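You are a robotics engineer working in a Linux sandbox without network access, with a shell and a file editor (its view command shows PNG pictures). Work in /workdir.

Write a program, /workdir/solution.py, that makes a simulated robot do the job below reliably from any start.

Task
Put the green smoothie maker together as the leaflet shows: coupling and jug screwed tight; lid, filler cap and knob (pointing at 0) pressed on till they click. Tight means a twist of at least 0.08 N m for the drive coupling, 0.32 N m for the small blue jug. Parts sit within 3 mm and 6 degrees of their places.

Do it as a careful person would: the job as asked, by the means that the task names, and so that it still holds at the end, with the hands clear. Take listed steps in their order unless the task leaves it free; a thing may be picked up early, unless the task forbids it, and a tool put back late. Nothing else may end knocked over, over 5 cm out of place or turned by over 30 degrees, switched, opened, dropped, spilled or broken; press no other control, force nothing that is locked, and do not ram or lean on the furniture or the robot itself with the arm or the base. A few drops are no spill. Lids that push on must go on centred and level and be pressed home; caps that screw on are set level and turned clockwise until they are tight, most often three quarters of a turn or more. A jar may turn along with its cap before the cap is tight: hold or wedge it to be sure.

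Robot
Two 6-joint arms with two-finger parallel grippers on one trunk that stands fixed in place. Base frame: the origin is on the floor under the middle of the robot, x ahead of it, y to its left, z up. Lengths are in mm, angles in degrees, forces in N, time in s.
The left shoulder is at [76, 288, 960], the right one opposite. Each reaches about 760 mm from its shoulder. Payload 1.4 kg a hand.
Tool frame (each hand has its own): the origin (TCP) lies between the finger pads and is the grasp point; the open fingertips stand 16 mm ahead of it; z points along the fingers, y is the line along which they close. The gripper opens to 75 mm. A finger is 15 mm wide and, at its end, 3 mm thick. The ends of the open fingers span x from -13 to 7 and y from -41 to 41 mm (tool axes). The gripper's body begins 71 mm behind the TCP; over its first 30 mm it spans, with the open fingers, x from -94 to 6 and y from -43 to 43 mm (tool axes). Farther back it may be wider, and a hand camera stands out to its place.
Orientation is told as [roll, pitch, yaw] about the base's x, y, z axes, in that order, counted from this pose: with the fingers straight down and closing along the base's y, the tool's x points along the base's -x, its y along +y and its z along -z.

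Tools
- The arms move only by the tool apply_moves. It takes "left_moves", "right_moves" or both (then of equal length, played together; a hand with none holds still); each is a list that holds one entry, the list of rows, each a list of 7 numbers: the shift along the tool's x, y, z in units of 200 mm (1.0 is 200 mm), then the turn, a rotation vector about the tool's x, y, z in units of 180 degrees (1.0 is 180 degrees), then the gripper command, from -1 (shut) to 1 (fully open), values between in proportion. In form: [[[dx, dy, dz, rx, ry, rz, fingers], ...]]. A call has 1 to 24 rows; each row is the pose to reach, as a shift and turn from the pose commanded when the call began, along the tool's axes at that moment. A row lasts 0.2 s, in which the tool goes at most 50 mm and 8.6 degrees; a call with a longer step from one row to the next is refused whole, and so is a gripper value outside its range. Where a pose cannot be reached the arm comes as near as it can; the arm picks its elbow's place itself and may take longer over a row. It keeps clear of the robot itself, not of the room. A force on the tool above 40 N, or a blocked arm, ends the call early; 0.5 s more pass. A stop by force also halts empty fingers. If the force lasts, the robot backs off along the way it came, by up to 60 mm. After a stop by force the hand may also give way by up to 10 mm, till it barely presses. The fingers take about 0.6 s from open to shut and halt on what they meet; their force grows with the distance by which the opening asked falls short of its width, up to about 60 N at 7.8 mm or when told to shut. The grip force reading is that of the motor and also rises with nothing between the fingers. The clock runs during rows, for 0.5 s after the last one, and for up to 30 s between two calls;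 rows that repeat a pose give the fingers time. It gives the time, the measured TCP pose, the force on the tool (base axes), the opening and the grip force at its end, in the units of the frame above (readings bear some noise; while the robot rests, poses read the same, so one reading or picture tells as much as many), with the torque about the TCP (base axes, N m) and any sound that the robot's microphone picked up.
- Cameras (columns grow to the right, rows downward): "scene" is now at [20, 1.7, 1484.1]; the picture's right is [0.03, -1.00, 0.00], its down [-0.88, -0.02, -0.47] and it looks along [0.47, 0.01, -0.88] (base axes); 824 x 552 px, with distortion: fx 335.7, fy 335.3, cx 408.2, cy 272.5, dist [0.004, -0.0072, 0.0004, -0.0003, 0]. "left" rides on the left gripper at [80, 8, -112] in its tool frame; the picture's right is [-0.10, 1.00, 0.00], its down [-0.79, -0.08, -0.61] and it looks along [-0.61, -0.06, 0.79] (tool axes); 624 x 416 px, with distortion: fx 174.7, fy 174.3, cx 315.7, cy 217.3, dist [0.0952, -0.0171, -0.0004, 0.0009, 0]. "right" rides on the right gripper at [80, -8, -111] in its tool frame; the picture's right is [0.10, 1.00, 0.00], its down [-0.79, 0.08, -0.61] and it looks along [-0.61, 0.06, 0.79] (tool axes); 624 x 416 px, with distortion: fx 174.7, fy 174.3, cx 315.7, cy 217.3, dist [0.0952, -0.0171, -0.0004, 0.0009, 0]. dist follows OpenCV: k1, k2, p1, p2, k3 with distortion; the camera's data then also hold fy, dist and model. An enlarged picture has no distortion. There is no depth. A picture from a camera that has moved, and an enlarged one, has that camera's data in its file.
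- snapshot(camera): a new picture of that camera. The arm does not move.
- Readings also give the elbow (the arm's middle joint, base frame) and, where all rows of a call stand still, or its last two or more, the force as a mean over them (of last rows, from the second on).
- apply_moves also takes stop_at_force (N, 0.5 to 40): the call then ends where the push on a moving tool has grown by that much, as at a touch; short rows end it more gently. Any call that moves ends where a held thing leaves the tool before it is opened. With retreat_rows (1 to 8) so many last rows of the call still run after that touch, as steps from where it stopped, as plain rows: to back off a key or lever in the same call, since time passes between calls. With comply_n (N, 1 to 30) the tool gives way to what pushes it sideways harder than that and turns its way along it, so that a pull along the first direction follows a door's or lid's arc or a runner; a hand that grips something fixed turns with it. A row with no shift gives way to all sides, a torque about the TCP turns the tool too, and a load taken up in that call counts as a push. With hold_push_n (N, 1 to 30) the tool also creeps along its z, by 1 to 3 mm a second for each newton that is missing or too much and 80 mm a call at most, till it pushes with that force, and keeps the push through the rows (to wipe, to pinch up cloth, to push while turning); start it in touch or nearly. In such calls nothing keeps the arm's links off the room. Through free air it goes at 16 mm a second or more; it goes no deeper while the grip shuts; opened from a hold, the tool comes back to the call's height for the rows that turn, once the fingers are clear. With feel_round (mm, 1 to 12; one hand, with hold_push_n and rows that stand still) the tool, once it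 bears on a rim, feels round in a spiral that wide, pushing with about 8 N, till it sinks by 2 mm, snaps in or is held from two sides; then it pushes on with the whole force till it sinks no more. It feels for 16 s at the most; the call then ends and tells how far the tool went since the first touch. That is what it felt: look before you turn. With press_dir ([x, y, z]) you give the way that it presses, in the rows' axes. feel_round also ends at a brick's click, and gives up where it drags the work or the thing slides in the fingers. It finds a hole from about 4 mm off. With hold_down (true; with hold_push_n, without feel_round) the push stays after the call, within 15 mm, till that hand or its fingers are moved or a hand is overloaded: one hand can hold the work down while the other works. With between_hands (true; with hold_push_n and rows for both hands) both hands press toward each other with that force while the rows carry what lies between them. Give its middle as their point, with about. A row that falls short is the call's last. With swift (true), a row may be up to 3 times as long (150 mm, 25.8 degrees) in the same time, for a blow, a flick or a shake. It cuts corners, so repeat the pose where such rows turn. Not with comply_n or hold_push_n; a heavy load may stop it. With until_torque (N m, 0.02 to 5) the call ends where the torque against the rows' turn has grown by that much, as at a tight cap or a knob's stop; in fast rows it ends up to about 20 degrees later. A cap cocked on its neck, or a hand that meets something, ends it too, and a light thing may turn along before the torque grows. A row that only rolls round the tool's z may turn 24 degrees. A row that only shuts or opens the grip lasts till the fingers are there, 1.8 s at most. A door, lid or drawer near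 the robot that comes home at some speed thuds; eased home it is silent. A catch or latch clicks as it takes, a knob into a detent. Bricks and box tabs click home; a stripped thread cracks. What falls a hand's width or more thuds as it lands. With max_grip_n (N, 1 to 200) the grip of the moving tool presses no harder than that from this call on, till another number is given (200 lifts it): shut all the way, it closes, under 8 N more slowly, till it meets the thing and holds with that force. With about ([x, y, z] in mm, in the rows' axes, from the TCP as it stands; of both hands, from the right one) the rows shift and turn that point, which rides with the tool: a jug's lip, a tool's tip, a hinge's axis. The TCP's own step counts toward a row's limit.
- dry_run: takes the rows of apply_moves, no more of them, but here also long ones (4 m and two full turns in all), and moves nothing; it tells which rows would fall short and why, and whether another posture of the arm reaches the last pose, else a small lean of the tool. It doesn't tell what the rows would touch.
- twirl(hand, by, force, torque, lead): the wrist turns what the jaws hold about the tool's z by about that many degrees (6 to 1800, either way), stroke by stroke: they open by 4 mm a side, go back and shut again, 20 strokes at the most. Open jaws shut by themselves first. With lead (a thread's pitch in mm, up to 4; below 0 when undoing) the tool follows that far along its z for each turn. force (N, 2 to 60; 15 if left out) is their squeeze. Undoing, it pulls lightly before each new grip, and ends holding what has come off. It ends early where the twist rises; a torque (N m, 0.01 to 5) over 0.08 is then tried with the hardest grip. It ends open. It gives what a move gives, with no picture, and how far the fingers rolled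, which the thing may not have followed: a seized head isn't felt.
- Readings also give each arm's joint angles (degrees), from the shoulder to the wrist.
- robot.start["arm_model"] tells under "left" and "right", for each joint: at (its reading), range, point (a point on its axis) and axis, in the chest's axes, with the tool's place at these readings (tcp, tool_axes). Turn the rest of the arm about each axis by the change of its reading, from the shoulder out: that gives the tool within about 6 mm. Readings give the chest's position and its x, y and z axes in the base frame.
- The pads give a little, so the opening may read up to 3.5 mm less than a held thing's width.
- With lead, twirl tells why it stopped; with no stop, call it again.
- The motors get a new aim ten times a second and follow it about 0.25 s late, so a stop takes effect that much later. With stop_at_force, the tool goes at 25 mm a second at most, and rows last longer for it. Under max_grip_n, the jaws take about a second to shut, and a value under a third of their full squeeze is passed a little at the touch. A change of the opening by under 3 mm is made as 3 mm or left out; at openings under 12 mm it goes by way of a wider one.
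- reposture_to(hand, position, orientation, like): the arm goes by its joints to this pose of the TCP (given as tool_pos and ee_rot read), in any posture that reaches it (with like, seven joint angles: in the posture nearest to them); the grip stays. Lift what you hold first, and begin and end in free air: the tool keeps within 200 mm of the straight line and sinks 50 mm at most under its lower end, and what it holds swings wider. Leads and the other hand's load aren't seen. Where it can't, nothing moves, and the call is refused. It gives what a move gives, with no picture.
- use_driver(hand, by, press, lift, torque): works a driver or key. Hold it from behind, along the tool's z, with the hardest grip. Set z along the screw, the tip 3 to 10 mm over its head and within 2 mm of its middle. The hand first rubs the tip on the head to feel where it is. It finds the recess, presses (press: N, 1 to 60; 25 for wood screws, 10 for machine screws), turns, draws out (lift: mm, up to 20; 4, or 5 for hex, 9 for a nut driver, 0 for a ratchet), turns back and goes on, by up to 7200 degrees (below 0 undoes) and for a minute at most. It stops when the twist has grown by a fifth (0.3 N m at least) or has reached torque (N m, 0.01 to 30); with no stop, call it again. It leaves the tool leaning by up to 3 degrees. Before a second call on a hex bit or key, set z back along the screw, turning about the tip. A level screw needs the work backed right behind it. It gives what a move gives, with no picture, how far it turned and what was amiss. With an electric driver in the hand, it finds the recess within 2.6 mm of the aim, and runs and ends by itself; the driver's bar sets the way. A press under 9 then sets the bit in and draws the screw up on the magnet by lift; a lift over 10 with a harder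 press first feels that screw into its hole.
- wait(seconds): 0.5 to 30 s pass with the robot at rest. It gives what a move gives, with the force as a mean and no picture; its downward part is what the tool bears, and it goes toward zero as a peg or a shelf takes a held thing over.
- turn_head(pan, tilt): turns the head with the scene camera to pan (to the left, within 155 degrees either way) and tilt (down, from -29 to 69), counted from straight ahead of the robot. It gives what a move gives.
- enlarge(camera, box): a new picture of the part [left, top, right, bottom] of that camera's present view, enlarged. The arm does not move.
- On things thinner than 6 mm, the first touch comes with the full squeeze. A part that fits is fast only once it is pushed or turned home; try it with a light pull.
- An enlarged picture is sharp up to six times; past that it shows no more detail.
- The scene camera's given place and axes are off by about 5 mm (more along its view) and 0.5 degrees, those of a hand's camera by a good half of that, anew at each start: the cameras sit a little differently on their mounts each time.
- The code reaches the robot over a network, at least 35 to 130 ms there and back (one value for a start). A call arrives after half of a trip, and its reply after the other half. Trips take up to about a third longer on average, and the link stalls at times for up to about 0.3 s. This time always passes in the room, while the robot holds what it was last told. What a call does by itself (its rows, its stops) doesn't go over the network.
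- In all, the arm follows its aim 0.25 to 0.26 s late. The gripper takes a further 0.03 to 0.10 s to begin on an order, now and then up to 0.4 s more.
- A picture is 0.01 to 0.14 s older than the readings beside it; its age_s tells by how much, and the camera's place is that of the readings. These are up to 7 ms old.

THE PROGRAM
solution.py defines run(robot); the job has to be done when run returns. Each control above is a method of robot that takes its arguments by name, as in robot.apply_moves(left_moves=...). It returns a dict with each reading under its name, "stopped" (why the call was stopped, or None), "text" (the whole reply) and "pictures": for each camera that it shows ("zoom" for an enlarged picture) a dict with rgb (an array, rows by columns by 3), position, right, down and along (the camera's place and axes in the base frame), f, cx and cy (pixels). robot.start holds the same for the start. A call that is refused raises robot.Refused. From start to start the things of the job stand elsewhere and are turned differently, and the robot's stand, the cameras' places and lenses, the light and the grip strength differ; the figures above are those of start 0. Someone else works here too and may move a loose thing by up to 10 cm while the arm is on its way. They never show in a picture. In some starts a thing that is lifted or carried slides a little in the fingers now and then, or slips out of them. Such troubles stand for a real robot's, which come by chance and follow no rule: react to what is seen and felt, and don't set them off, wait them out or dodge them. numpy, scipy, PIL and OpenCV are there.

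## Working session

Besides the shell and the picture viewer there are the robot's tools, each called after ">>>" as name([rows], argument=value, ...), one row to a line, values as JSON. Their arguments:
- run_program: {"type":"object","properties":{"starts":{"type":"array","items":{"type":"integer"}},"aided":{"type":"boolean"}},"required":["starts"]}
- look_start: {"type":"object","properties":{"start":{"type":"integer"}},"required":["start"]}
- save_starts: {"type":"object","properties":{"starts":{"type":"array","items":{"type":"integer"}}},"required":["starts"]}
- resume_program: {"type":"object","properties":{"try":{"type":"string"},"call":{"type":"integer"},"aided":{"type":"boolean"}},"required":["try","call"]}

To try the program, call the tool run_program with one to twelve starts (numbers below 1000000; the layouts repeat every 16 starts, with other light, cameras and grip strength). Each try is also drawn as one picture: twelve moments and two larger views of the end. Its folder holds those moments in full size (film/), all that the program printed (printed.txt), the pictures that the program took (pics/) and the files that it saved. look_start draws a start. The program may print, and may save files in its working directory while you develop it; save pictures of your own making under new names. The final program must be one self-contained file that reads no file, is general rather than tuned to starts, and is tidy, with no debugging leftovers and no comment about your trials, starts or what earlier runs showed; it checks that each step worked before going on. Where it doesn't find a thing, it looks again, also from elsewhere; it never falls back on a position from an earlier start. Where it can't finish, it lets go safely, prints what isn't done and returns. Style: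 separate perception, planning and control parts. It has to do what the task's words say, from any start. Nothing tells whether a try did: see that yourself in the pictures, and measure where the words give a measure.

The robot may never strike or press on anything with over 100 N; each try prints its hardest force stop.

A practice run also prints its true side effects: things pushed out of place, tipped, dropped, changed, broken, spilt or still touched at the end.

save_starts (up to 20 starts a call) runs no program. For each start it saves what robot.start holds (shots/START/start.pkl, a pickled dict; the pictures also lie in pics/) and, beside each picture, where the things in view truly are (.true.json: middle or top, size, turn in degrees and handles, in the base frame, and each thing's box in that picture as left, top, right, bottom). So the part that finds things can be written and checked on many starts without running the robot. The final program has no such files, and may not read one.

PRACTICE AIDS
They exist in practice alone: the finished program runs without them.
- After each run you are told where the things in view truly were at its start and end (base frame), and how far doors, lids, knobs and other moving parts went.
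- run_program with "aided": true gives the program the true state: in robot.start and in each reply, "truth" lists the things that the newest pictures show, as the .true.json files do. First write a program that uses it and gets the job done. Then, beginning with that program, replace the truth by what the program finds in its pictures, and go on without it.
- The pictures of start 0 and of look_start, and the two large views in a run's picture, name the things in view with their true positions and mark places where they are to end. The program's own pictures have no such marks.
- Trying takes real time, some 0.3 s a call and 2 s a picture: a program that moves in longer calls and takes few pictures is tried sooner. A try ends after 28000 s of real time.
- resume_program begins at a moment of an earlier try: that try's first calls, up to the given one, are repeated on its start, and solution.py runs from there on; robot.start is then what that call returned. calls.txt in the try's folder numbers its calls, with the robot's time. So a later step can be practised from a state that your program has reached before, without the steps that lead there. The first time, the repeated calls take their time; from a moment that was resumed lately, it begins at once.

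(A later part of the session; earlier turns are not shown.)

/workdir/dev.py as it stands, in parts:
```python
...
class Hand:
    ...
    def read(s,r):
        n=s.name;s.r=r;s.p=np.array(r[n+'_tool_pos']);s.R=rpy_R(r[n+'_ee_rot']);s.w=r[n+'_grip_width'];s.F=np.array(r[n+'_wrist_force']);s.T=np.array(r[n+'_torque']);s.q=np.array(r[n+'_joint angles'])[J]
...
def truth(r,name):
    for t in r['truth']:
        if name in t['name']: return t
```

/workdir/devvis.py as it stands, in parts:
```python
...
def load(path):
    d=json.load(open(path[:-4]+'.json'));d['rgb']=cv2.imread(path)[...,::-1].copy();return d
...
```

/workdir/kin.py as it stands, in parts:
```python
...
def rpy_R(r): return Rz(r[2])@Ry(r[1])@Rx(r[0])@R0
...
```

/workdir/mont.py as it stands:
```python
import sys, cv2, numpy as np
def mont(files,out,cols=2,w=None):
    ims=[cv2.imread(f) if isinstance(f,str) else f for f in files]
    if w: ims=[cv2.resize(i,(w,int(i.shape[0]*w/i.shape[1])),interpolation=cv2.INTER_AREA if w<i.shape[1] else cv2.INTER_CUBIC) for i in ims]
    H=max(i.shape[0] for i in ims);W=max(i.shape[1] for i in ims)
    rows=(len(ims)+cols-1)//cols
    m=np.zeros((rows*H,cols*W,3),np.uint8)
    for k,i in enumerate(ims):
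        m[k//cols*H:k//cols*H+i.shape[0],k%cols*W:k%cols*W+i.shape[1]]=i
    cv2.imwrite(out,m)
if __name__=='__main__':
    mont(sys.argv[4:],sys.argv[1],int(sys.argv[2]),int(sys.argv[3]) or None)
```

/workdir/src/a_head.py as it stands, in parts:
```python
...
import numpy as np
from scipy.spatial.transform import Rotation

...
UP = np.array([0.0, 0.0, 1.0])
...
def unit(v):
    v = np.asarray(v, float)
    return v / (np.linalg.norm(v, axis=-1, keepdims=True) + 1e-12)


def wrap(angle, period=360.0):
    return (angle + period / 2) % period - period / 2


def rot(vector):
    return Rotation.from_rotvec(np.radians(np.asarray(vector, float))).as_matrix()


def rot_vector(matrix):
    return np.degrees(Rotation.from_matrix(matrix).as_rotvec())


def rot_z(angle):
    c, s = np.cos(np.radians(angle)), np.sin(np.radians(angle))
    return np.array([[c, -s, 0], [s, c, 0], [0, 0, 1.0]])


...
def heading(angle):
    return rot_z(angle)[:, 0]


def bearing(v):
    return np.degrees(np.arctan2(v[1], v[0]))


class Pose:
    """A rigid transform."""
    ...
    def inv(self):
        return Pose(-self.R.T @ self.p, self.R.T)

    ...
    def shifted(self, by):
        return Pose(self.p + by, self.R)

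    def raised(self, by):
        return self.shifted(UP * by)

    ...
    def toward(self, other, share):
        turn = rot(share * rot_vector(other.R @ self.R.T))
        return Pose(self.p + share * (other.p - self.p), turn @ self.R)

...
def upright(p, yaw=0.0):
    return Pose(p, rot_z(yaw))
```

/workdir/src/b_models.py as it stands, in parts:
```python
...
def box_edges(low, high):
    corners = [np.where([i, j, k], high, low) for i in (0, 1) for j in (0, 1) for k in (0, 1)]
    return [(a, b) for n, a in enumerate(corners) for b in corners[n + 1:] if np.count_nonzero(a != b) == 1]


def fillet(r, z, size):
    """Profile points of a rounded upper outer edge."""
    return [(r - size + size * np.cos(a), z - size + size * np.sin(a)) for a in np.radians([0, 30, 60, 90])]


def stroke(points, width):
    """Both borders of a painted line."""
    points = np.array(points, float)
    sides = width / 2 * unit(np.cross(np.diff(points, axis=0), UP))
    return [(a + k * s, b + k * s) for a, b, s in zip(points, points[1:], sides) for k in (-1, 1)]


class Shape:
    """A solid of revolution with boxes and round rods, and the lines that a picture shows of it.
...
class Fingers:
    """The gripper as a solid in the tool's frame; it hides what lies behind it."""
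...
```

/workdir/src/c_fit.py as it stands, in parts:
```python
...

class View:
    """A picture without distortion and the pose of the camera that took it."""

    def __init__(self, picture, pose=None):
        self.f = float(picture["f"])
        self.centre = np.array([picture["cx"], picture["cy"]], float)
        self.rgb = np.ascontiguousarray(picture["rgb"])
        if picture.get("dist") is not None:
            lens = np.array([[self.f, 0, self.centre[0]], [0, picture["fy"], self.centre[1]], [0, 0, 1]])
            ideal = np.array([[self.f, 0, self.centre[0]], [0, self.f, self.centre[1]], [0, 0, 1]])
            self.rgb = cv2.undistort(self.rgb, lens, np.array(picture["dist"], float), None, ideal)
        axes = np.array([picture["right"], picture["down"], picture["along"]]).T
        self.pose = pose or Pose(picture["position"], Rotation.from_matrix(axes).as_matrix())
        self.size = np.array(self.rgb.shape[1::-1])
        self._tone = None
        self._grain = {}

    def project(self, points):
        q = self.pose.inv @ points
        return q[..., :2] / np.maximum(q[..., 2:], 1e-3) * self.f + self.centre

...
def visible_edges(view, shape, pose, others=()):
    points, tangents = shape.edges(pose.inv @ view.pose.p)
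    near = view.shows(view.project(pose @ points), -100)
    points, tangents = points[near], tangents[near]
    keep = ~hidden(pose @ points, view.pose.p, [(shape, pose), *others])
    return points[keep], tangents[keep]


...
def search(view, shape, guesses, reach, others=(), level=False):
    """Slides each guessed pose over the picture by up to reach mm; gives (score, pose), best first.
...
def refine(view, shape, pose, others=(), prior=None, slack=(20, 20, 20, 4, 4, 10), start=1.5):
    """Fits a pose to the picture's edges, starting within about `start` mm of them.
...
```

View /workdir/pics/m.png

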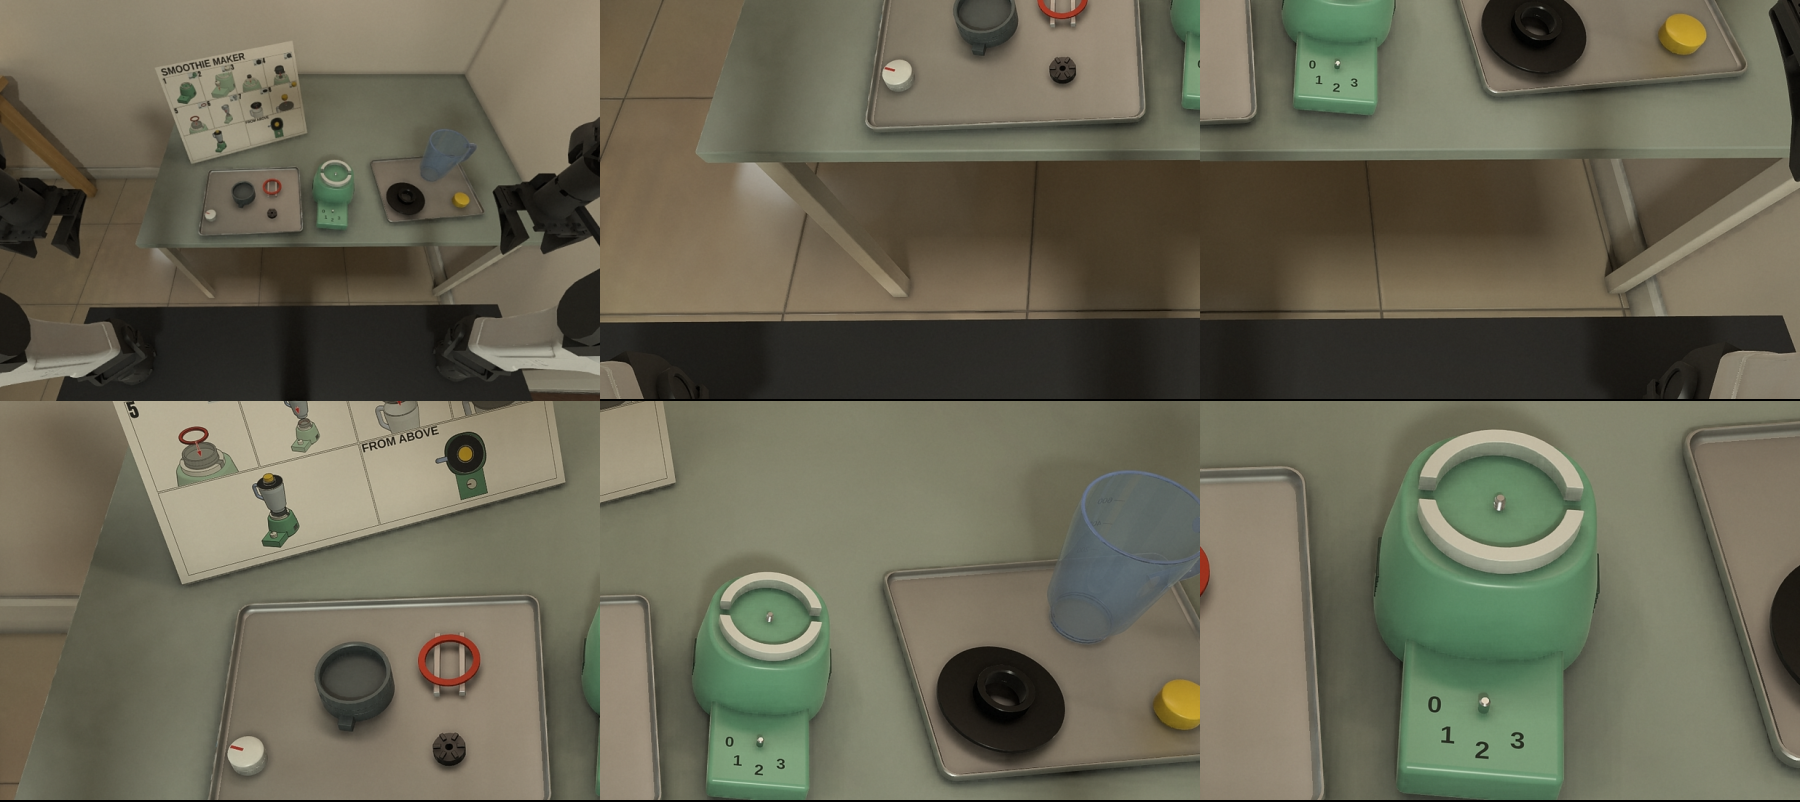

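```bash
cd /workdir && cat > src/f_kin.py <<'EOF'


# =============================================================================
# Planning: kinematics
# =============================================================================

JOINT_LOW = np.array([-140.0, -88, 28, -88, -88, -118])
JOINT_HIGH = np.array([140.0, 118, 175, 88, 88, 118])
UPPER_ARM, FOREARM, FOREARM_BEND = 264.0, np.hypot(245, 60), np.arctan2(60, 245)
WRIST, HAND, TCP_OFFSET = 74.0, 166.3, 44.0


def tool_axes(yaw, lean):
    """The tool with its closing line level, leaning so that the fingers point toward yaw."""
    return rot_z(yaw) @ rot([0, -lean, 0]) @ TOOL_DOWN


class Linkage:
    """One arm's joints: swing, shoulder, elbow, wrist pitch, wrist yaw and roll."""

    def __init__(self, side):
        self.root = np.array([60.0, 300.0 * side, 960.0])

    def chain(self, joints):
        """The tool's pose, and a point and the axis of each joint."""
        swing, shoulder, elbow, pitch, yaw, roll = np.radians(joints)
        out = np.array([np.cos(swing), np.sin(swing), 0])
        side = np.array([-np.sin(swing), np.cos(swing), 0])
        fore = shoulder + elbow - FOREARM_BEND
        dip = shoulder + elbow + pitch - np.pi / 2
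        ahead = np.cos(dip) * out - np.sin(dip) * UP
        under = -np.sin(dip) * out - np.cos(dip) * UP
        at_shoulder = self.root + 20 * out
        at_elbow = at_shoulder + UPPER_ARM * (np.sin(shoulder) * out + np.cos(shoulder) * UP)
        at_pitch = at_elbow + FOREARM * (np.sin(fore) * out + np.cos(fore) * UP)
        at_yaw = at_pitch + WRIST * ahead
        z = np.cos(yaw) * ahead + np.sin(yaw) * side
        level = np.cos(yaw) * side - np.sin(yaw) * ahead
        x, y = np.cos(roll) * under + np.sin(roll) * level, np.cos(roll) * level - np.sin(roll) * under
        pose = Pose(at_yaw + HAND * z + TCP_OFFSET * x, np.array([x, y, z]).T)
        points = np.array([self.root, at_shoulder, at_elbow, at_pitch, at_yaw, at_yaw])
        return pose, points, np.array([UP, side, side, side, -under, z])

    def forward(self, joints):
        return self.chain(joints)[0]

    def jacobian(self, joints, point):
        """Shift of a point in the hand (mm) and turn of the hand, for a radian of each joint."""
        _, points, axes = self.chain(joints)
        return np.vstack([np.cross(axes, point - points).T, axes.T])

    def inverse(self, pose):
        """The joint angles for a pose; out of reach, the arm is stretched toward it."""
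        x, z = pose.R[:, 0], pose.R[:, 2]
        wrist = pose.p - HAND * z - TCP_OFFSET * x - self.root
        swing = np.arctan2(wrist[1], wrist[0])
        out = np.array([np.cos(swing), np.sin(swing), 0])
        side = np.array([-np.sin(swing), np.cos(swing), 0])
        yaw = np.arcsin(np.clip(z @ side, -1, 1))
        dip = np.arctan2(-z[2], z @ out)
        r, h = wrist @ out - 20 - WRIST * np.cos(dip), wrist[2] + WRIST * np.sin(dip)
        bend = np.arccos(np.clip((r * r + h * h - UPPER_ARM ** 2 - FOREARM ** 2) / (2 * UPPER_ARM * FOREARM), -1, 1))
        shoulder = np.arctan2(r, h) - np.arctan2(FOREARM * np.sin(bend), UPPER_ARM + FOREARM * np.cos(bend))
        elbow = bend + FOREARM_BEND
        ahead = np.cos(dip) * out - np.sin(dip) * UP
        under = -np.sin(dip) * out - np.cos(dip) * UP
        roll = np.arctan2(x @ (np.cos(yaw) * side - np.sin(yaw) * ahead), x @ under)
        return np.degrees([swing, shoulder, elbow, dip - shoulder - elbow + np.pi / 2, yaw, roll])

    def margin(self, pose):
        """How far the joints stay from their limits at a pose; below zero it is out of reach."""
        joints = self.inverse(pose)
        return min(np.min(joints - JOINT_LOW), np.min(JOINT_HIGH - joints))
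EOF
cat > t6.py <<'EOF'
exec(open('devvis.py').read());exec(open('src/f_kin.py').read())
from kin import rpy_R
import kin
log,press,tr=pickle.load(open('runs/008_start12/log.pkl','rb'))
L={'left':Linkage(1),'right':Linkage(-1)}
prev={}
rows=[]
for name,cp,cR,r,pic in log:
    k=L[name];C=Pose(cp,cR);M=Pose(r[name+'_tool_pos'],rpy_R(r[name+'_ee_rot']))
    qc,qm=k.inverse(C),k.inverse(M)
    if name in prev:
        d=qc-k.inverse(prev[name].toward(C,.85))
        rows.append((name,qm,qc-qm,d,qc-k.inverse(prev[name])))
    else:
        print(qm,r[name+'_joint angles'],k.forward(qm).gap(M))
        J=k.jacobian(qm,M.p);Jn=np.array([np.r_[(k.forward(qm+e*.01).p-k.forward(qm).p),np.radians(rot_vector(k.forward(qm+e*.01).R@k.forward(qm).R.T))]/np.radians(.01) for e in np.eye(6)]).T
        print(abs(J-Jn).max(0))
    prev[name]=C
for n,q,e,d,D in rows: print(n[0],q.round(0),e,np.sign(d)*(abs(d)>.5))
EOF
python3 t6.py
```

```text
[-30.34  20.3  118.6  -15.87   2.28  -1.55] [30.4, 20.3, 0.0, 118.6, -15.9, 92.3, 1.6] (np.float64(1.302446348448666e-13), np.float64(8.059842865848254e-15))
[0.04 0.04 0.03 0.01 0.01 0.  ]
[29.83 30.5  86.3  12.02  7.75 -5.8 ] [29.8, 30.5, 0.0, 86.4, 11.9, 82.2, -5.8] (np.float64(1.3131831322451305e-13), np.float64(1.6299808999341447e-14))
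[0.04 0.04 0.03 0.02 0.01 0.  ]
l [-26.  48.  45.  58. -13.  23.] [ 0.19  0.84 -1.2   0.71 -0.22  0.31] [ 0.  1. -1.  1. -1.  1.]
l [-24.  33.  88.  12. -19.  18.] [ 0.4  -0.95  2.11 -1.26 -0.72 -0.34] [ 0. -1.  1. -1. -1. -1.]
l [-36.  45.  54.  60.  14. -33.] [-0.35  1.04 -0.82  0.61  0.35 -0.28] [-1.  1. -1.  1.  1. -1.]
l [-40.  56.  39.  61.  40. -56.] [-0.28  0.59 -0.81  0.2   0.64 -0.32] [-1.  1. -1.  1.  1. -1.]
l [-20.  39.  80.  15. -41.  32.] [ 0.4   0.98 -1.46  1.67 -0.48  0.9 ] [ 1.  1. -1.  1. -1.  1.]
l [-36.  23. 100.  11.  15. -13.] [-0.04 -0.82 -0.32  0.59  0.05 -0.49] [-1. -0. -1.  1.  1. -1.]
l [-35.  30.  90.   9.  16. -13.] [ 0.25  0.83 -1.05  0.48  0.37 -0.02] [ 0.  1. -1. -0.  0.  0.]
l [-39.  44.  58.  52.  26. -43.] [-0.39  1.07 -1.48  1.56  0.6  -0.57] [-0.  1. -1.  1.  0. -1.]
l [-17.  35.  76.  33. -40.  42.] [ 0.41  0.95 -1.15  0.88 -0.69  0.73] [ 1.  1. -1.  1. -1.  1.]
l [-22.  42.  74.  23. -33.  33.] [-0.08  0.96 -1.05 -0.07  0.37 -0.33] [-1.  1. -1. -1.  1. -1.]
l [-41.  37.  71.  33.  40. -39.] [-0.07  0.84 -0.96  0.7   0.33 -0.55] [-1.  1. -1.  1.  1. -1.]
l [-42.  37.  91.   7.  40. -31.] [-0.   -1.53  0.94 -1.29 -0.32  0.74] [ 0.  0.  1. -1. -0.  1.]
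l [-39.  21. 101.   5.  25. -18.] [ 0.24 -0.84  1.21  0.18 -0.22  0.34] [ 0. -1.  1.  1. -1.  1.]
l [-19.  45.  60.  50. -34.  51.] [ 0.47  1.15 -1.31  0.87 -0.67  0.59] [ 1.  1. -1.  1. -1.  1.]
l [-33.  41.  57.  52.  11. -19.] [-0.13  0.36 -0.13  0.08  0.17 -0.31] [-1.  1. -1.  1.  1. -1.]
l [-24.  38.  72.  28. -25.  25.] [ 0.52  1.34 -0.92  0.13 -0.72  0.55] [ 1.  1. -1. -0. -1.  1.]
l [-27.  44.  55.  50.  -9.  16.] [-0.19  0.9  -0.72  0.87  0.22 -0.38] [-0.  1. -1.  1.  1. -1.]
r [33. 60. 36. 56. -4.  8.] [ 0.29  0.72 -0.75  0.38 -0.29  0.45] [ 0.  1. -1.  1. -1.  1.]
r [29. 28. 95.  3. 10. -7.] [-0.5  -0.77  0.32 -0.68  0.71 -0.34] [-1. -1.  1. -1.  1. -1.]
r [33. 28. 98.  4. -1.  1.] [-0.12 -0.44  0.08  0.3  -0.17  0.23] [ 1.  0.  0.  1. -1.  1.]
r [ 41.  32.  94.   7. -28.  24.] [ 0.1   0.81 -0.59  0.15 -0.13  0.22] [ 1.  1. -1.  1. -1.  1.]
r [ 40.  52.  46.  60. -22.  43.] [-0.22  0.69 -0.28  0.13  0.31  0.41] [-0.  1. -1.  1.  1.  1.]
r [ 39.  26. 102.  -4. -19.  12.] [-0.26 -0.87  0.21 -0.22  0.41 -0.26] [-1. -1.  1. -1.  1. -1.]
r [32. 42. 63. 49. -0. -0.] [-0.34  1.04 -1.28  0.98  0.28 -0.38] [-1.  1. -1.  1.  1. -1.]
r [ 30.  50.  49.  52.   8. -15.] [-0.15  0.74 -0.79  0.8   0.28 -0.4 ] [-0.  1. -1.  1.  1. -1.]
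r [ 26.  44.  66.  44.  17. -30.] [-0.29 -1.5   0.68 -0.73  0.29 -0.55] [-1. -1.  1. -1.  1. -1.]
r [ 37.  37.  87.  10. -17.  16.] [ 0.13 -0.29  0.24 -0.03 -0.23  0.25] [ 1.  1.  0. -1. -1.  1.]
r [ 35.  51.  54.  43. -11.  16.] [-0.31  1.28 -1.6   1.06  0.52  0.44] [-0.  1. -1.  1.  1. -0.]
r [32. 47. 51. 54.  3. -5.] [-0.36  0.27 -3.2   1.87  0.34 -0.56] [-0. -0. -1.  1.  1. -1.]
r [31. 30. 91. 11.  3. -3.] [-0.13 -1.03  0.24 -0.31 -0.05  0.5 ] [ 0. -1.  1. -1. -0.  0.]
r [ 45.  41.  80.  17. -44.  38.] [ 0.1   1.23 -1.17  0.45 -0.3   0.07] [ 1.  1. -1.  1. -1.  1.]
r [ 40.  52.  52.  43. -35.  42.] [-0.12  1.32 -1.68  1.07  0.59  0.27] [-1.  1. -1.  1.  1.  0.]
r [ 36.  21. 102.   0. -10.   7.] [-0.29 -0.79  0.29 -0.35  0.64 -0.42] [-1. -1.  1. -1.  1. -1.]
r [ 28.  48.  53.  40.  20. -24.] [-0.16  1.13 -0.99  0.52  0.25 -0.21] [-1.  1. -1.  1.  1. -1.]
```

```bash
cd /workdir && cat > src/b_parts.py <<'EOF'


TABLE, TRAY = 740.0, 744.0
COLLAR_FLOOR, COLLAR_TOP, COLLAR_IN, COLLAR_OUT, SLOT = 92.75, 104.0, 35.75, 45.0, 7.75
SHAFT = np.array([94.0, 0.0, 34.5])
FOOT_FLOOR = 19.25
DIGITS = (
    [[(-2.6, 0), (-2.3, 2.6), (-1.1, 4.1), (1.1, 4.1), (2.3, 2.6), (2.6, 0), (2.3, -2.6), (1.1, -4.1), (-1.1, -4.1),
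      (-2.3, -2.6), (-2.6, 0)]],
    [[(0.3, 4), (0.3, -3.4)], [(-3.4, -4.2), (3.4, -4.2)]],
    [[(-2.6, 2.3), (-1.7, 3.9), (0, 4.3), (1.8, 3.8), (2.5, 2.2), (1.7, 0.4), (-2, -2.8)], [(-3, -4.2), (3.4, -4.2)]],
    [[(-2.6, 2.4), (-1.5, 4), (0, 4.3), (1.8, 3.8), (2.4, 2.3), (1.6, 0.7)],
     [(1.8, -0.6), (2.7, -2.2), (1.9, -3.8), (0, -4.3), (-1.9, -3.8), (-2.8, -2.2)]])


def base_shape():
    """The motor base: x points from the collar to the panel, the slots and the "0" lie along y."""
    lines = []
    for end in (-1, 1):
        for side in (-SLOT, SLOT):
            a, b = (np.array([side, end * np.sqrt(r * r - SLOT * SLOT), COLLAR_TOP]) for r in (COLLAR_IN, COLLAR_OUT))
            down = (COLLAR_FLOOR - COLLAR_TOP) * UP
            lines += [(a, b), (a, a + down), (b, b + down)]
    for number, strokes in enumerate(DIGITS):
        middle = SHAFT + [-0.2, -0.3, 0] + 26.2 * heading(45 * number - 90)
        for points in strokes:
            lines += stroke([middle + [-v, u, 0] for u, v in points], 1.6)
    rods = [((66, -38, 29.5), (129.5, -38, 29.5), 5), ((66, 38, 29.5), (129.5, 38, 29.5), 5),
            ((129.5, -38, 29.5), (129.5, 38, 29.5), 5), (SHAFT, SHAFT + 8 * UP, 3),
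            (COLLAR_FLOOR * UP, (COLLAR_FLOOR + 8) * UP, 3)]
    profile = [(0, 4), (62, 4), (60, 40), (50, COLLAR_FLOOR - 3), (47, COLLAR_FLOOR), (COLLAR_OUT, COLLAR_FLOOR, 1),
               (COLLAR_OUT, COLLAR_TOP, 1), (COLLAR_IN, COLLAR_TOP, 1), (COLLAR_IN, COLLAR_FLOOR, 1), (0, COLLAR_FLOOR)]
    return Shape(profile, boxes=[[(40, -41.75, 5), (133.25, 41.75, 33.25)]], rods=rods, lines=lines, spacing=1.8,
                 cuts=[[(-SLOT, -50, COLLAR_FLOOR), (SLOT, 50, COLLAR_TOP + 2)]], outline=(COLLAR_FLOOR - 0.1, 999))


LUGS = [[(33, -6, 0), (45, 6, 10)], [(-45, -6, 0), (-33, 6, 10)]]
HANDLE = [((57, 0, 131), (80, 0, 129.5), 6.5), ((91.5, 0, 118), (88.5, 0, 72), 6.5), ((80, 0, 64), (50, 0, 53), 6.5)]
SHAPES = {
    "base": base_shape(),
    "knob": Shape([(0, 0), (16, 0), *fillet(16, 18, 3.5), (0, 18)], lines=stroke([(3, 0, 18.3), (15, 0, 18.3)], 2.5),
                  spacing=1.2),
    "coupling": Shape([(3.5, 0), (15, 0), (15, 9, 1), (3.5, 9, 1)], spacing=1.2),
    "foot": Shape([(0, 0), (35, 0), (35, 32, 1), (30, 32, 1), (30, FOOT_FLOOR, 1), (0, FOOT_FLOOR)], boxes=LUGS,
                  lines=[edge for lug in LUGS for edge in box_edges(*lug)]),
    "ring": Shape([(23, 0), (29.5, 0), (29.5, 4, 1), (23, 4, 1)], spacing=1.5),
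    "jug": Shape([(28, 0), (30, 0), (30, 12), (43, 32), (55, 150, 1), (53, 150), (41, 32), (28, 12)], rods=HANDLE,
                 clear=True, spacing=3),
    "lid": Shape([(0, 0), (49.5, 0), (49.5, 10.5), (58, 10.5), (58, 15, 1), (26, 15), (26, 30, 1), (20, 30, 1), (18, 28),
                  (18, 10), (0, 10)], spacing=2.5),
    "cap": Shape([(0, 0), (16.5, 0), (16.5, 7.5), (22, 7.5), *fillet(22, 28, 4.5), (0, 28)], spacing=1.5),
}
EOF
cat > src/d_calib.py <<'EOF'


def locate(view, shape, guesses, reach, others=(), slack=(20, 20, 2, 1, 1, 15), level=True, tries=2):
    """The best fit that a search round the guessed poses leads to."""
    best = Fit(guesses[0], 0.0, 0, np.zeros((6, 6)))
    for _, pose in search(view, shape, guesses, reach, others, level)[:tries]:
        fit = refine(view, shape, pose, others, slack=slack, start=2.0)
        fit = refine(view, shape, fit.pose, others, prior=pose, slack=slack, start=0.8)
        if fit.quality > best.quality:
            best = fit
    return best


# =============================================================================
# Perception: where a hand and its camera truly are
# =============================================================================


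class Calibration:
    """An arm's joint offsets and camera mount, from what its camera saw of things that stand level."""

    PRIOR = np.array([2.0] * 6 + [2.0] * 3 + [0.35] * 3)
    NOISE = np.array([0.6] * 3 + [0.25] * 3)

    def __init__(self, linkage):
        self.linkage = linkage
        self.values = np.zeros(12)
        self.sightings = []
        self.landmarks = {}

    @property
    def offsets(self):
        return self.values[:6]

    def tool(self, reading):
        return self.linkage.forward(self.linkage.inverse(reading) + self.offsets)

    def camera(self, reading, mount):
        """The camera's pose for a tool reading and the camera's given pose in the tool's frame."""
        return self.tool(reading) @ mount @ Pose(self.values[6:9], rot(self.values[9:]))

    def note(self, key, expected, doubt, view, fit):
        """Adds a sighting of the landmark of that key, which stands within doubt (mm) of expected."""
        self.landmarks.setdefault(key, [expected, doubt, np.zeros(3)])
        spread = np.linalg.inv(fit.information + 1e-4 * np.eye(6)) + np.diag(self.NOISE ** 2)
        self.sightings.append((key, self.linkage.inverse(view.reading), view.mount, view.pose.inv @ fit.pose,
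                               np.linalg.inv(np.linalg.cholesky(spread))))
        self._solve()

    def landmark(self, key, shift=None):
        expected, _, known = self.landmarks[key]
        x, y, yaw = known if shift is None else shift
        return upright(expected.p + [x, y, 0], expected.yaw + yaw)

    def _solve(self):
        keys = list(self.landmarks)

        def residuals(values):
            shifts = dict(zip(keys, values[12:].reshape(-1, 3)))
            mount_error = Pose(values[6:9], rot(values[9:12]))
            parts = [values[:12] / self.PRIOR] + [shifts[key] / self.landmarks[key][1] for key in keys]
            places = {key: self.landmark(key, shifts[key]) for key in keys}
            for key, joints, mount, seen, whiten in self.sightings:
                pose = self.linkage.forward(joints + values[:6]) @ mount @ mount_error @ seen
                parts.append(whiten @ np.concatenate([pose.p - places[key].p, rot_vector(pose.R @ places[key].R.T)]))
            return np.concatenate(parts)

        start = np.concatenate([self.values] + [self.landmarks[key][2] for key in keys])
        values = least_squares(residuals, start, loss="soft_l1", f_scale=2.0, ftol=1e-4).x
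        self.values = values[:12]
        for key, shift in zip(keys, values[12:].reshape(-1, 3)):
            self.landmarks[key][2] = shift
EOF
sed -i 's/^from scipy.spatial.transform import Rotation/from scipy.optimize import least_squares\nfrom scipy.spatial.transform import Rotation/' src/a_head.py
python3 - <<'EOF'
import pickle,numpy as np
for i in (0,1,2,5):
    s=pickle.load(open(f'/workdir/shots/{i}/start.pkl','rb'))
    for c in ('left','scene'):
        p=s['pictures'][c];print(i,c,{k:v for k,v in p.items() if k!='rgb'},p['rgb'].shape)
log,press,tr=pickle.load(open('/workdir/runs/008_start12/log.pkl','rb'))
print(log[0][3]['text']);print({k:v for k,v in log[0][4].items() if k!='rgb'})
EOF
```

```text
0 left {'position': array([ 162.2,  134.6, 1144.4]), 'right': array([ 0.1002,  0.9949, -0.0134]), 'down': array([ 0.7834, -0.0707,  0.6175]), 'along': array([ 0.6134, -0.0723, -0.7865]), 'f': 174.7, 'cx': 315.7, 'cy': 217.3, 'fy': 174.3, 'dist': array([ 0.0952, -0.0171, -0.0004,  0.0009,  0.    ]), 'model': 'radial', 'age_s': 0.136} (416, 624, 3)
0 scene {'position': array([  20. ,    1.7, 1484.1]), 'right': array([ 0.0256, -0.9997,  0.    ]), 'down': array([-0.8823, -0.0226, -0.4702]), 'along': array([ 0.47  ,  0.012 , -0.8826]), 'f': 335.7, 'cx': 408.2, 'cy': 272.5, 'fy': 335.3, 'dist': array([ 0.004 , -0.0072,  0.0004, -0.0003,  0.    ]), 'model': 'radial', 'age_s': 0.123} (552, 824, 3)
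1 left {'position': array([ 176.9,  479.3, 1100.6]), 'right': array([0.0896, 0.9958, 0.0152]), 'down': array([ 0.7864, -0.0801,  0.6125]), 'along': array([ 0.6111, -0.043 , -0.7903]), 'f': 174.7, 'cx': 315.7, 'cy': 217.3, 'fy': 174.3, 'dist': array([ 0.0952, -0.0171, -0.0004,  0.0009,  0.    ]), 'model': 'radial', 'age_s': 0.051} (416, 624, 3)
1 scene {'position': array([  29.8,  -12.9, 1485.6]), 'right': array([-0.1673, -0.9859,  0.    ]), 'down': array([-0.8182,  0.1389, -0.5579]), 'along': array([ 0.5501, -0.0934, -0.8299]), 'f': 335.3, 'cx': 408.2, 'cy': 272.5, 'fy': 335.0, 'dist': array([ 0.004 , -0.0072,  0.0004, -0.0003,  0.    ]), 'model': 'radial', 'age_s': 0.032} (552, 824, 3)
2 left {'position': array([ 233.4,  120.5, 1104.5]), 'right': array([ 0.1043,  0.9945, -0.0104]), 'down': array([ 0.7855, -0.076 ,  0.6142]), 'along': array([ 0.61  , -0.0722, -0.7891]), 'f': 174.7, 'cx': 315.7, 'cy': 217.3, 'fy': 174.3, 'dist': array([ 0.0952, -0.0171, -0.0004,  0.0009,  0.    ]), 'model': 'radial', 'age_s': 0.046} (416, 624, 3)
2 scene {'position': array([  20. ,   -2.2, 1484.1]), 'right': array([-0.0332, -0.9995,  0.    ]), 'down': array([-0.8823,  0.0293, -0.4697]), 'along': array([ 0.4694, -0.0156, -0.8828]), 'f': 351.1, 'cx': 408.2, 'cy': 272.5, 'fy': 350.7, 'dist': array([ 0.004 , -0.0072,  0.0004, -0.0003,  0.    ]), 'model': 'radial', 'age_s': 0.022} (552, 824, 3)
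5 left {'position': array([ 204.9,  438.6, 1131.4]), 'right': array([0.0873, 0.996 , 0.0187]), 'down': array([ 0.7876, -0.0805,  0.611 ]), 'along': array([ 0.61  , -0.0387, -0.7914]), 'f': 174.7, 'cx': 315.7, 'cy': 217.3, 'fy': 174.3, 'dist': array([ 0.0952, -0.0171, -0.0004,  0.0009,  0.    ]), 'model': 'radial', 'age_s': 0.047} (416, 624, 3)
5 scene {'position': array([  29.8,  -15.2, 1496.7]), 'right': array([-0.1965, -0.9805,  0.    ]), 'down': array([-0.7723,  0.1548, -0.6161]), 'along': array([ 0.6041, -0.1211, -0.7877]), 'f': 404.3, 'cx': 408.2, 'cy': 272.5, 'fy': 403.8, 'dist': array([ 0.004 , -0.0072,  0.0004, -0.0003,  0.    ]), 'model': 'radial', 'age_s': 0.022} (552, 824, 3)
time: 4.2
left_tool_pos: [490.2, 54.5, 894.6]
left_ee_rot: [-0.1, -57.0, -27.5]
left_wrist_force: [-1.1, 0.8, 0.0]
left_torque: [-0.01, 0.02, 0.01]
left_grip_width: 75.0
left_gripper_force: 0.0
left_joint angles: [30.4, 20.3, 0.0, 118.6, -15.9, 92.3, 1.6]
left_elbow: [156.1, 244.0, 1207.7]
right_tool_pos: [280.0, -438.1, 988.4]
right_ee_rot: [-0.7, 0.0, -0.2]
right_wrist_force: [-0.6, 0.2, 0.1]
right_torque: [0.01, 0.04, -0.01]
right_grip_width: 75.0
right_gripper_force: 0.1
right_joint angles: [-27.3, 5.3, 0.0, 97.1, 77.3, 90.6, -27.1]
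right_elbow: [99.9, -320.1, 1222.9]
left joints allow a turn about the tool's z of: [120.0, -120.0]
chest position: [0.1, 0.0, 960.0]
chest axes: [[1.0, 0.0, 0.0], [0.0, 1.0, 0.0], [0.0, 0.0, 1.0]]
head pan, tilt: [-0.7, 58.5]
{'position': array([371.9, 124.4, 888.1]), 'right': array([0.5054, 0.859 , 0.0815]), 'down': array([-0.1121, -0.0283,  0.9933]), 'along': array([ 0.8556, -0.5111,  0.0819]), 'f': 532.5, 'cx': 329.8, 'cy': 439.3, 'age_s': 0.049}
```

```bash
cd /workdir && cat > src/h_control.py <<'EOF'


# =============================================================================
# Control
# =============================================================================


class Trouble(Exception):
    """A step did not go as planned."""


def tool_reading(reply, name):
    roll, pitch, yaw = reply[name + "_ee_rot"]
    return Pose(reply[name + "_tool_pos"], rot_z(yaw) @ rot([0, pitch, 0]) @ rot([roll, 0, 0]) @ TOOL_DOWN)


def between(start, end, step, turn):
    """Poses along the straight way from start (left out) to end."""
    distance, angle = start.gap(end)
    count = max(1, int(np.ceil(max(distance / step, angle / turn) - 1e-6)))
    return [start.toward(end, k / count) for k in range(1, count + 1)]


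def zoom_box(picture, local, size):
    """The 3:2 box of a camera's plain picture that shows size mm round a point in the camera's frame."""
    height, width = picture["rgb"].shape[:2]
    depth = max(local[2], 20.0)
    flat = np.clip(local[:2] / depth, -1.8, 1.8)
    k1, k2 = picture["dist"][:2]
    pixel = flat * (1 + k1 * (flat @ flat) + k2 * (flat @ flat) ** 2) * picture["f"] + [picture["cx"], picture["cy"]]
    half = np.clip(size * picture["f"] * np.sqrt(1 + flat @ flat) / depth, height / 12, height / 2 - 1) * np.array([1.5, 1])
    pixel = np.clip(pixel, half, [width, height] - half)
    return [int(v) for v in (*(pixel - half), *(pixel + half))]


class Arm:
    """Moves one hand to true poses, through soft joints that have friction, and looks with its camera."""

    SAG = np.array([0.0, 0.0, -0.3, 0.25, 0.0, 0.0])
    BAND = np.array([0.2, 0.7, 0.65, 0.4, 0.33, 0.3])

    def __init__(self, robot, name):
        self.robot, self.name = robot, name
        self.side = 1 if name == "left" else -1
        self.linkage = Linkage(self.side)
        self.calibration = Calibration(self.linkage)
        self.take(robot.start)
        self.command, self.opening = self.reading, self.width
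        self.lens = robot.start["pictures"][name]
        self.mount = self.reading.inv @ camera_pose(self.lens)

    def take(self, reply):
        self.reply = reply
        self.reading = tool_reading(reply, self.name)
        self.width = reply[self.name + "_grip_width"]

    @property
    def pose(self):
        return self.calibration.tool(self.reading)

    @property
    def lag(self):
        """How far each joint's aim lies beyond its reading."""
        return self.linkage.inverse(self.command) - self.linkage.inverse(self.reading)

    def look(self, point, size):
        """An enlarged picture of what lies within size mm of a point."""
        local = self.calibration.camera(self.reading, self.mount).inv @ point
        picture = self.robot.enlarge(camera=self.name, box=zoom_box(self.lens, local, size))["pictures"]["zoom"]
        self.reading = camera_pose(picture) @ self.mount.inv
        view = View(picture, self.calibration.camera(self.reading, self.mount))
        view.reading, view.mount = self.reading, self.mount
        return view

    def send(self, commands, **options):
        """Runs commanded poses as rows; tells whether all of them ran."""
        rows = []
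        for command in commands:
            rows += between(rows[-1] if rows else self.command, command, 49.0, 8.4)
        for first in range(0, len(rows), 24):
            steps = [self.command.inv @ row for row in rows[first:first + 24]]
            grip = float(np.clip(self.opening / 37.5 - 1, -1, 1))
            moves = [[[*map(float, step.p / 200), *map(float, rot_vector(step.R) / 180), grip] for step in steps]]
            self.take(self.robot.apply_moves(**{self.name + "_moves": moves}, **options))
            self.command = self.reading if self.reply["stopped"] else self.command @ steps[-1]
            if self.reply["stopped"]:
                return False
        return True

    def aims(self, poses):
        """Commands that lead each joint by its friction, so that the hand passes through the poses."""
        joints = self.linkage.inverse(self.reading)
        lead = np.clip(self.lag - self.SAG, -3 * self.BAND, 3 * self.BAND)
        commands = []
        for pose in poses:
            target = self.linkage.inverse(pose) - self.calibration.offsets
            way, travel = np.sign(target - joints), np.abs(target - joints)
            spare = np.maximum(way * lead - self.BAND, 0) * np.exp(-travel / 2)
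            lead += np.minimum(travel / (0.15 * self.BAND), 1) ** 2 * (way * (self.BAND + spare) - lead)
            commands.append(self.linkage.forward(target + lead + self.SAG))
            joints = target
        return commands

    def move(self, *poses, step=35.0, turn=6.5, **options):
        """Moves along straight ways through the poses; tells whether it got through."""
        path = [self.pose]
        for pose in poses:
            path += between(path[-1], pose, step, turn)
        return self.send(self.aims(path[1:]), **options)

    def settle(self, pose, point=None, within=0.8, tries=5):
        """Corrects until a point that rides with the hand (the TCP if None) is where the pose puts it."""
        point = np.zeros(3) if point is None else point
        for _ in range(tries):
            if np.linalg.norm(self.pose @ point - pose @ point) < within and self.pose.gap(pose)[1] < 1.0:
                break
            self.move(pose)
        return np.linalg.norm(self.pose @ point - pose @ point)

    def set_opening(self, opening, **options):
        self.opening = opening
        self.send([self.command], **options)
        return self.width
EOF
python3 - <<'EOF'
s=open('/workdir/src/c_fit.py').read()
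s=s.replace('''class View:
    """A picture''','''def camera_pose(picture):
    axes = np.array([picture["right"], picture["down"], picture["along"]]).T
    return Pose(picture["position"], Rotation.from_matrix(axes).as_matrix())


class View:
    """A picture''')
s=s.replace('''        axes = np.array([picture["right"], picture["down"], picture["along"]]).T
        self.pose = pose or Pose(picture["position"], Rotation.from_matrix(axes).as_matrix())
''','''        self.pose = pose or camera_pose(picture)
''')
open('/workdir/src/c_fit.py','w').write(s)
EOF
cat > harness.py <<'EOF'


# ---- development harness ----
import pickle, time, os, sys, traceback
np.set_printoptions(precision=1, suppress=True, linewidth=200)
KEY = dict(knob='knob', coupling='coupling', ring='ring', foot='foot', base='base', cap='cap', lid='lid', jug='blue')
def true_pose(tr, n):
    t = [t for t in tr if KEY[n] in t['name']]
    if not t: return None
    t = t[0]; p = np.array(t['centre']); p[2] = t['foot_top_z'][0]
    if n == 'base': return upright(p, t['yaw'] - 90) @ Pose([-35.5, 0, 0])
    if n == 'jug': return upright(p, t['yaw'] + 180) @ Pose([-21.5, 0, 0])
    if n == 'knob': return upright(p, t['yaw'] + 180)
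    return upright(p, t['yaw'])
LOG = [None]
def log(*a):
    if LOG[0] is None: LOG[0] = open('log.txt', 'w')
    print(*a, file=LOG[0], flush=True)
def fp(P):
    return 'None' if P is None else '%s yaw %.1f tilt %.1f' % (P.p, P.yaw, P.tilt)
SKIP = ('time', 'left_', 'right_', 'chest', 'head', 'left j', 'right j', 'truth')
class Logged:
    def __init__(s, robot, n=0):
        s.r = robot; s.start = robot.start; s.Refused = robot.Refused; s.n = n; s.truth = {}; s.note(robot.start); s.t = robot.start['time']
    def note(s, r):
        for t in r.get('truth') or []:
            s.truth[t['name']] = t
    def true(s, n): return true_pose(list(s.truth.values()), n)
    def tinfo(s, n):
        t = [t for t in s.truth.values() if KEY[n] in t['name']]
        return '%s %s tilt %s' % (n, fp(s.true(n))[:-9], t[0]['tilt']) if t else n + ' ?'
    def __getattr__(s, name):
        f = getattr(s.r, name)
        def call(**kw):
            s.n += 1
            r = f(**kw); s.note(r); s.t = r.get('time', s.t)
            if name in ('enlarge', 'snapshot'):
                log('  #%d %s %s' % (s.n, name, kw)); return r
            hands = [h for h in ('left', 'right') if h + '_moves' in kw or kw.get('hand') == h]
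            o = {k: (np.round(v, 2).tolist() if isinstance(v, list) else v) for k, v in kw.items() if not k.endswith('_moves')}
            extra = [l for l in r['text'].split('\n') if l.strip() and not l.startswith(SKIP)]
            log('  #%d t%.1f %s %s' % (s.n, s.t, name[:5], o or ''), *['%s rows %d p%s F%s T%s w%.1f/%.0f' % (h[0], len(kw.get(h + '_moves', [[]])[0]), np.array(r[h + '_tool_pos']), np.array(r[h + '_wrist_force']), r[h + '_torque'], r[h + '_grip_width'], r[h + '_gripper_force']) for h in hands], ('STOP ' + str(r['stopped'])) if r['stopped'] else '', ' | '.join(extra)[:400])
            return r
        return call
NPIC = [0]
def show(view, items, tag, others=(), flip=True):
    im = ((view.rgb[..., ::-1] / 255.) ** .7 * 255).astype(np.uint8).copy()
    for sh, pose in items:
        p, t = visible_edges(view, sh, pose, others)
        for u in view.project(pose @ p):
            if abs(u).max() < 5000: cv2.circle(im, tuple(np.round(u * 16).astype(int)), 12, (255, 0, 255), -1, cv2.LINE_AA, 4)
    if flip: im = cv2.rotate(im, cv2.ROTATE_180)
    NPIC[0] += 1; cv2.putText(im, '%d %s' % (NPIC[0], tag), (4, 16), 0, .55, (0, 255, 255), 1)
    os.makedirs('dbg', exist_ok=True); cv2.imwrite('dbg/%03d_%s.jpg' % (NPIC[0], tag.split()[0]), im)
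EOF
cat > exp1.py <<'EOF'

def calibrate(robot, arm, base):
    sg = arm.side
    top = base @ [0, 0, COLLAR_TOP]
    az = bearing(top - arm.linkage.root)
    n = 0
    for dyaw, lean, back, up in ((0, 35, 70, 90), (40, 30, 40, 70), (-40, 30, 40, 70), (0, 10, 130, 110), (0, 55, 0, 70), (25, 45, 10, 110)):
        while True:
            pose = Pose(top - back * heading(az + dyaw) + up * UP, tool_axes(az + dyaw, lean))
            if arm.linkage.margin(pose) > 3: break
            back += 10
        arm.move(pose)
        view = arm.look(base @ [30, 0, 75], 100)
        others = [(Fingers(arm.width), arm.pose)]
        t = time.time()
        wide = n == 0
        guesses = [base.shifted(unit(base.p - view.pose.p) * d) for d in ((-15, 0, 15) if wide else (0,))]
        fit = locate(view, SHAPES['base'], guesses, 40 if n < 3 else 15, others, slack=(20, 20, 20, 5, 5, 5), level=False)
        show(view, [(SHAPES['base'], fit.pose)], 'base %.2f' % fit.quality, others)
        if fit.quality > .55:
            arm.calibration.note('base', base, 5.0, view, fit); n += 1
            base = arm.calibration.landmark('base')
        log('cal', fp(fit.pose), 'q %.2f' % fit.quality, fit.count, arm.calibration.values, fp(base), '%.2fs' % (time.time() - t))
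    return base

def look_part(robot, arm, name, guess, reach=20, yaws=(0,), slack=(20, 20, 2, 1, 1, 15), level=True, extra=()):
    sh = SHAPES[name]
    view = arm.look(guess @ [0, 0, sh.height / 2], max(sh.radius, sh.height / 2) + reach)
    others = [(Fingers(arm.width), arm.pose), *extra]
    fit = locate(view, sh, [guess @ upright([0, 0, 0], y) for y in yaws], reach, others, slack, level)
    show(view, [(sh, fit.pose)], '%s %.2f' % (name, fit.quality), others)
    log('look', name, fp(fit.pose), 'q %.2f' % fit.quality, 'true', robot.tinfo(name))
    return fit

def look_base(robot, arm, base, extra=()):
    view = arm.look(base @ [30, 0, 75], 100)
    others = [(Fingers(arm.width), arm.pose), *extra]
    fit = locate(view, SHAPES['base'], [base], 10, others, slack=(10, 10, 5, 1, 1, 3), level=False)
    show(view, [(SHAPES['base'], fit.pose)], 'base %.2f' % fit.quality, others)
    log('look base', fp(fit.pose), 'q %.2f' % fit.quality, 'true', robot.tinfo('base'))
    return fit

def goto(arm, pose, within=.8, **kw):
    arm.move(pose, **kw); e0 = arm.pose.p - pose.p
    n = arm.robot.n; arm.settle(pose, within=within)
    log('goto', pose.p, 'first', e0, 'end', arm.pose.p - pose.p, '%.1f deg' % arm.pose.gap(pose)[1], arm.robot.n - n, 'lag', arm.lag)

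def save(robot, name, **state):
    for v in state.values():
        if isinstance(v, Arm): v.robot = None
    pickle.dump((robot.n, robot.truth, {k: (dict(v.__dict__, calibration=dict(v.calibration.__dict__, linkage=None), linkage=None) if isinstance(v, Arm) else v) for k, v in state.items()}), open(name + '.pkl', 'wb'))
    for v in state.values():
        if isinstance(v, Arm): v.robot = robot
    log('saved', name, robot.n)
EOF
cat > exp_knob.py <<'EOF'

def run(robot):
    robot = Logged(robot)
    L, R = Arm(robot, 'left'), Arm(robot, 'right')
    R.move(Pose([230, -430, 1000], tool_axes(0, 0)))
    L.move(Pose([230, 430, 1000], tool_axes(0, 0)))
    robot.turn_head(pan=0, tilt=57); robot.snapshot(camera='scene')
    base = calibrate(robot, L, robot.true('base'))
    knob = robot.true('knob')
    seat = base @ upright(SHAFT, -90)
    az = bearing(seat.p - L.linkage.root); azk = bearing(knob.p - L.linkage.root)
    turn = wrap(seat.yaw - knob.yaw)
    log('turn', turn, az, azk)
    best = None
    for lean in range(0, 50, 5):
        for y in range(-180, 180, 5):
            a = Pose(knob.p + [0, 0, 20], tool_axes(y, lean)); b = Pose(seat.p + [0, 0, 20], tool_axes(y + turn, lean))
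            m = min(L.linkage.margin(a), L.linkage.margin(b), L.linkage.margin(b.raised(40)), 20) - lean * .1 - abs(wrap(y + turn - base.yaw - 180)) * .1
            if best is None or m > best[0]: best = (m, y, lean)
    log(best); _, y, lean = best
    L.move(L.pose.raised(30), Pose(knob.p + [0, 0, 170], tool_axes(y, lean)))
    L.opening = 55
    goto(L, Pose(knob.p + [0, 0, 70], tool_axes(y, lean)))
    knob = look_part(robot, L, 'knob', knob).pose
    lowest = 16 * np.cos(np.radians(lean)) + 7 * np.sin(np.radians(lean))
    grasp = Pose(knob.p + [0, 0, lowest + 4] - heading(y) * 12 * np.sin(np.radians(lean)), tool_axes(y, lean))
    goto(L, grasp.raised(25))
    knob = look_part(robot, L, 'knob', knob, 8).pose
    grasp = Pose(knob.p + [0, 0, lowest + 4] - heading(y) * 12 * np.sin(np.radians(lean)), tool_axes(y, lean))
    goto(L, grasp, step=8)
    knob = look_part(robot, L, 'knob', knob, 8).pose
    L.set_opening(0)
    knob = look_part(robot, L, 'knob', knob, 8).pose
    held = L.pose.inv @ knob; log('held', held.p)
    L.move(L.pose.raised(60))
    k = look_part(robot, L, 'knob', L.pose @ held, 8, slack=(5, 5, 5, 3, 3, 5), level=False).pose; log('held', (L.pose.inv @ k).p, rot_vector((L.pose.inv @ k).R @ held.R.T))
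    hover = seat.raised(35) @ held.inv
    L.move(hover.raised(30)); goto(L, hover)
    base = look_base(robot, L, base, [(SHAPES['knob'], L.pose @ held)]).pose
    seat = base @ upright(SHAFT, -90)
    goto(L, seat.raised(15) @ held.inv, step=8)
    k = look_part(robot, L, 'knob', L.pose @ held, 8, slack=(5, 5, 5, 3, 3, 5), level=False).pose; log('held', (L.pose.inv @ k).p, rot_vector((L.pose.inv @ k).R @ held.R.T))
    base = look_base(robot, L, base, [(SHAPES['knob'], L.pose @ held)]).pose
    seat = base @ upright(SHAFT, -90)
    goto(L, seat.raised(12) @ held.inv, step=8)
    log('true seat', fp(robot.true('base') @ upright(SHAFT, -90)), robot.tinfo('knob'), 'est', fp(L.pose @ held), 'seat', fp(seat))
    down = [float(v) for v in L.command.R.T @ -UP]
    L.send([L.command] * 10, hold_push_n=20, press_dir=down, feel_round=4)
    log(L.reply['text'])
    log(robot.tinfo('knob'), 'est', fp(L.pose @ held))
    k = look_part(robot, L, 'knob', L.pose @ held, 8, slack=(5, 5, 5, 3, 3, 5), level=False).pose
    L.send([L.command] * 3); log('lag', L.lag)
    L.set_opening(55)
    log(robot.tinfo('knob'), 'lag', L.lag)
    L.move(L.pose.raised(50)); log('lag', L.lag)
    k = look_part(robot, L, 'knob', k, 8, slack=(5, 5, 5, 3, 3, 5), level=False).pose
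    r = robot.dry_run(left_moves=[[[0, 0, 0, 0, 0, 0, 1]]]); log(r['text'])
EOF
cat > build.sh <<'EOF'
#!/bin/bash
# build.sh [extra dev files...] -> solution.py
cd /workdir
cat $(for f in a_head b_models b_parts c_fit d_calib e_survey f_kin g_plan h_control i_job; do [ -f src/$f.py ] && echo src/$f.py; done) "$@" > solution.py
python3 -c "import solution" && echo built $(wc -l < solution.py)
EOF
chmod +x build.sh; ./build.sh harness.py exp1.py exp_knob.py
```

```text
built 913
```

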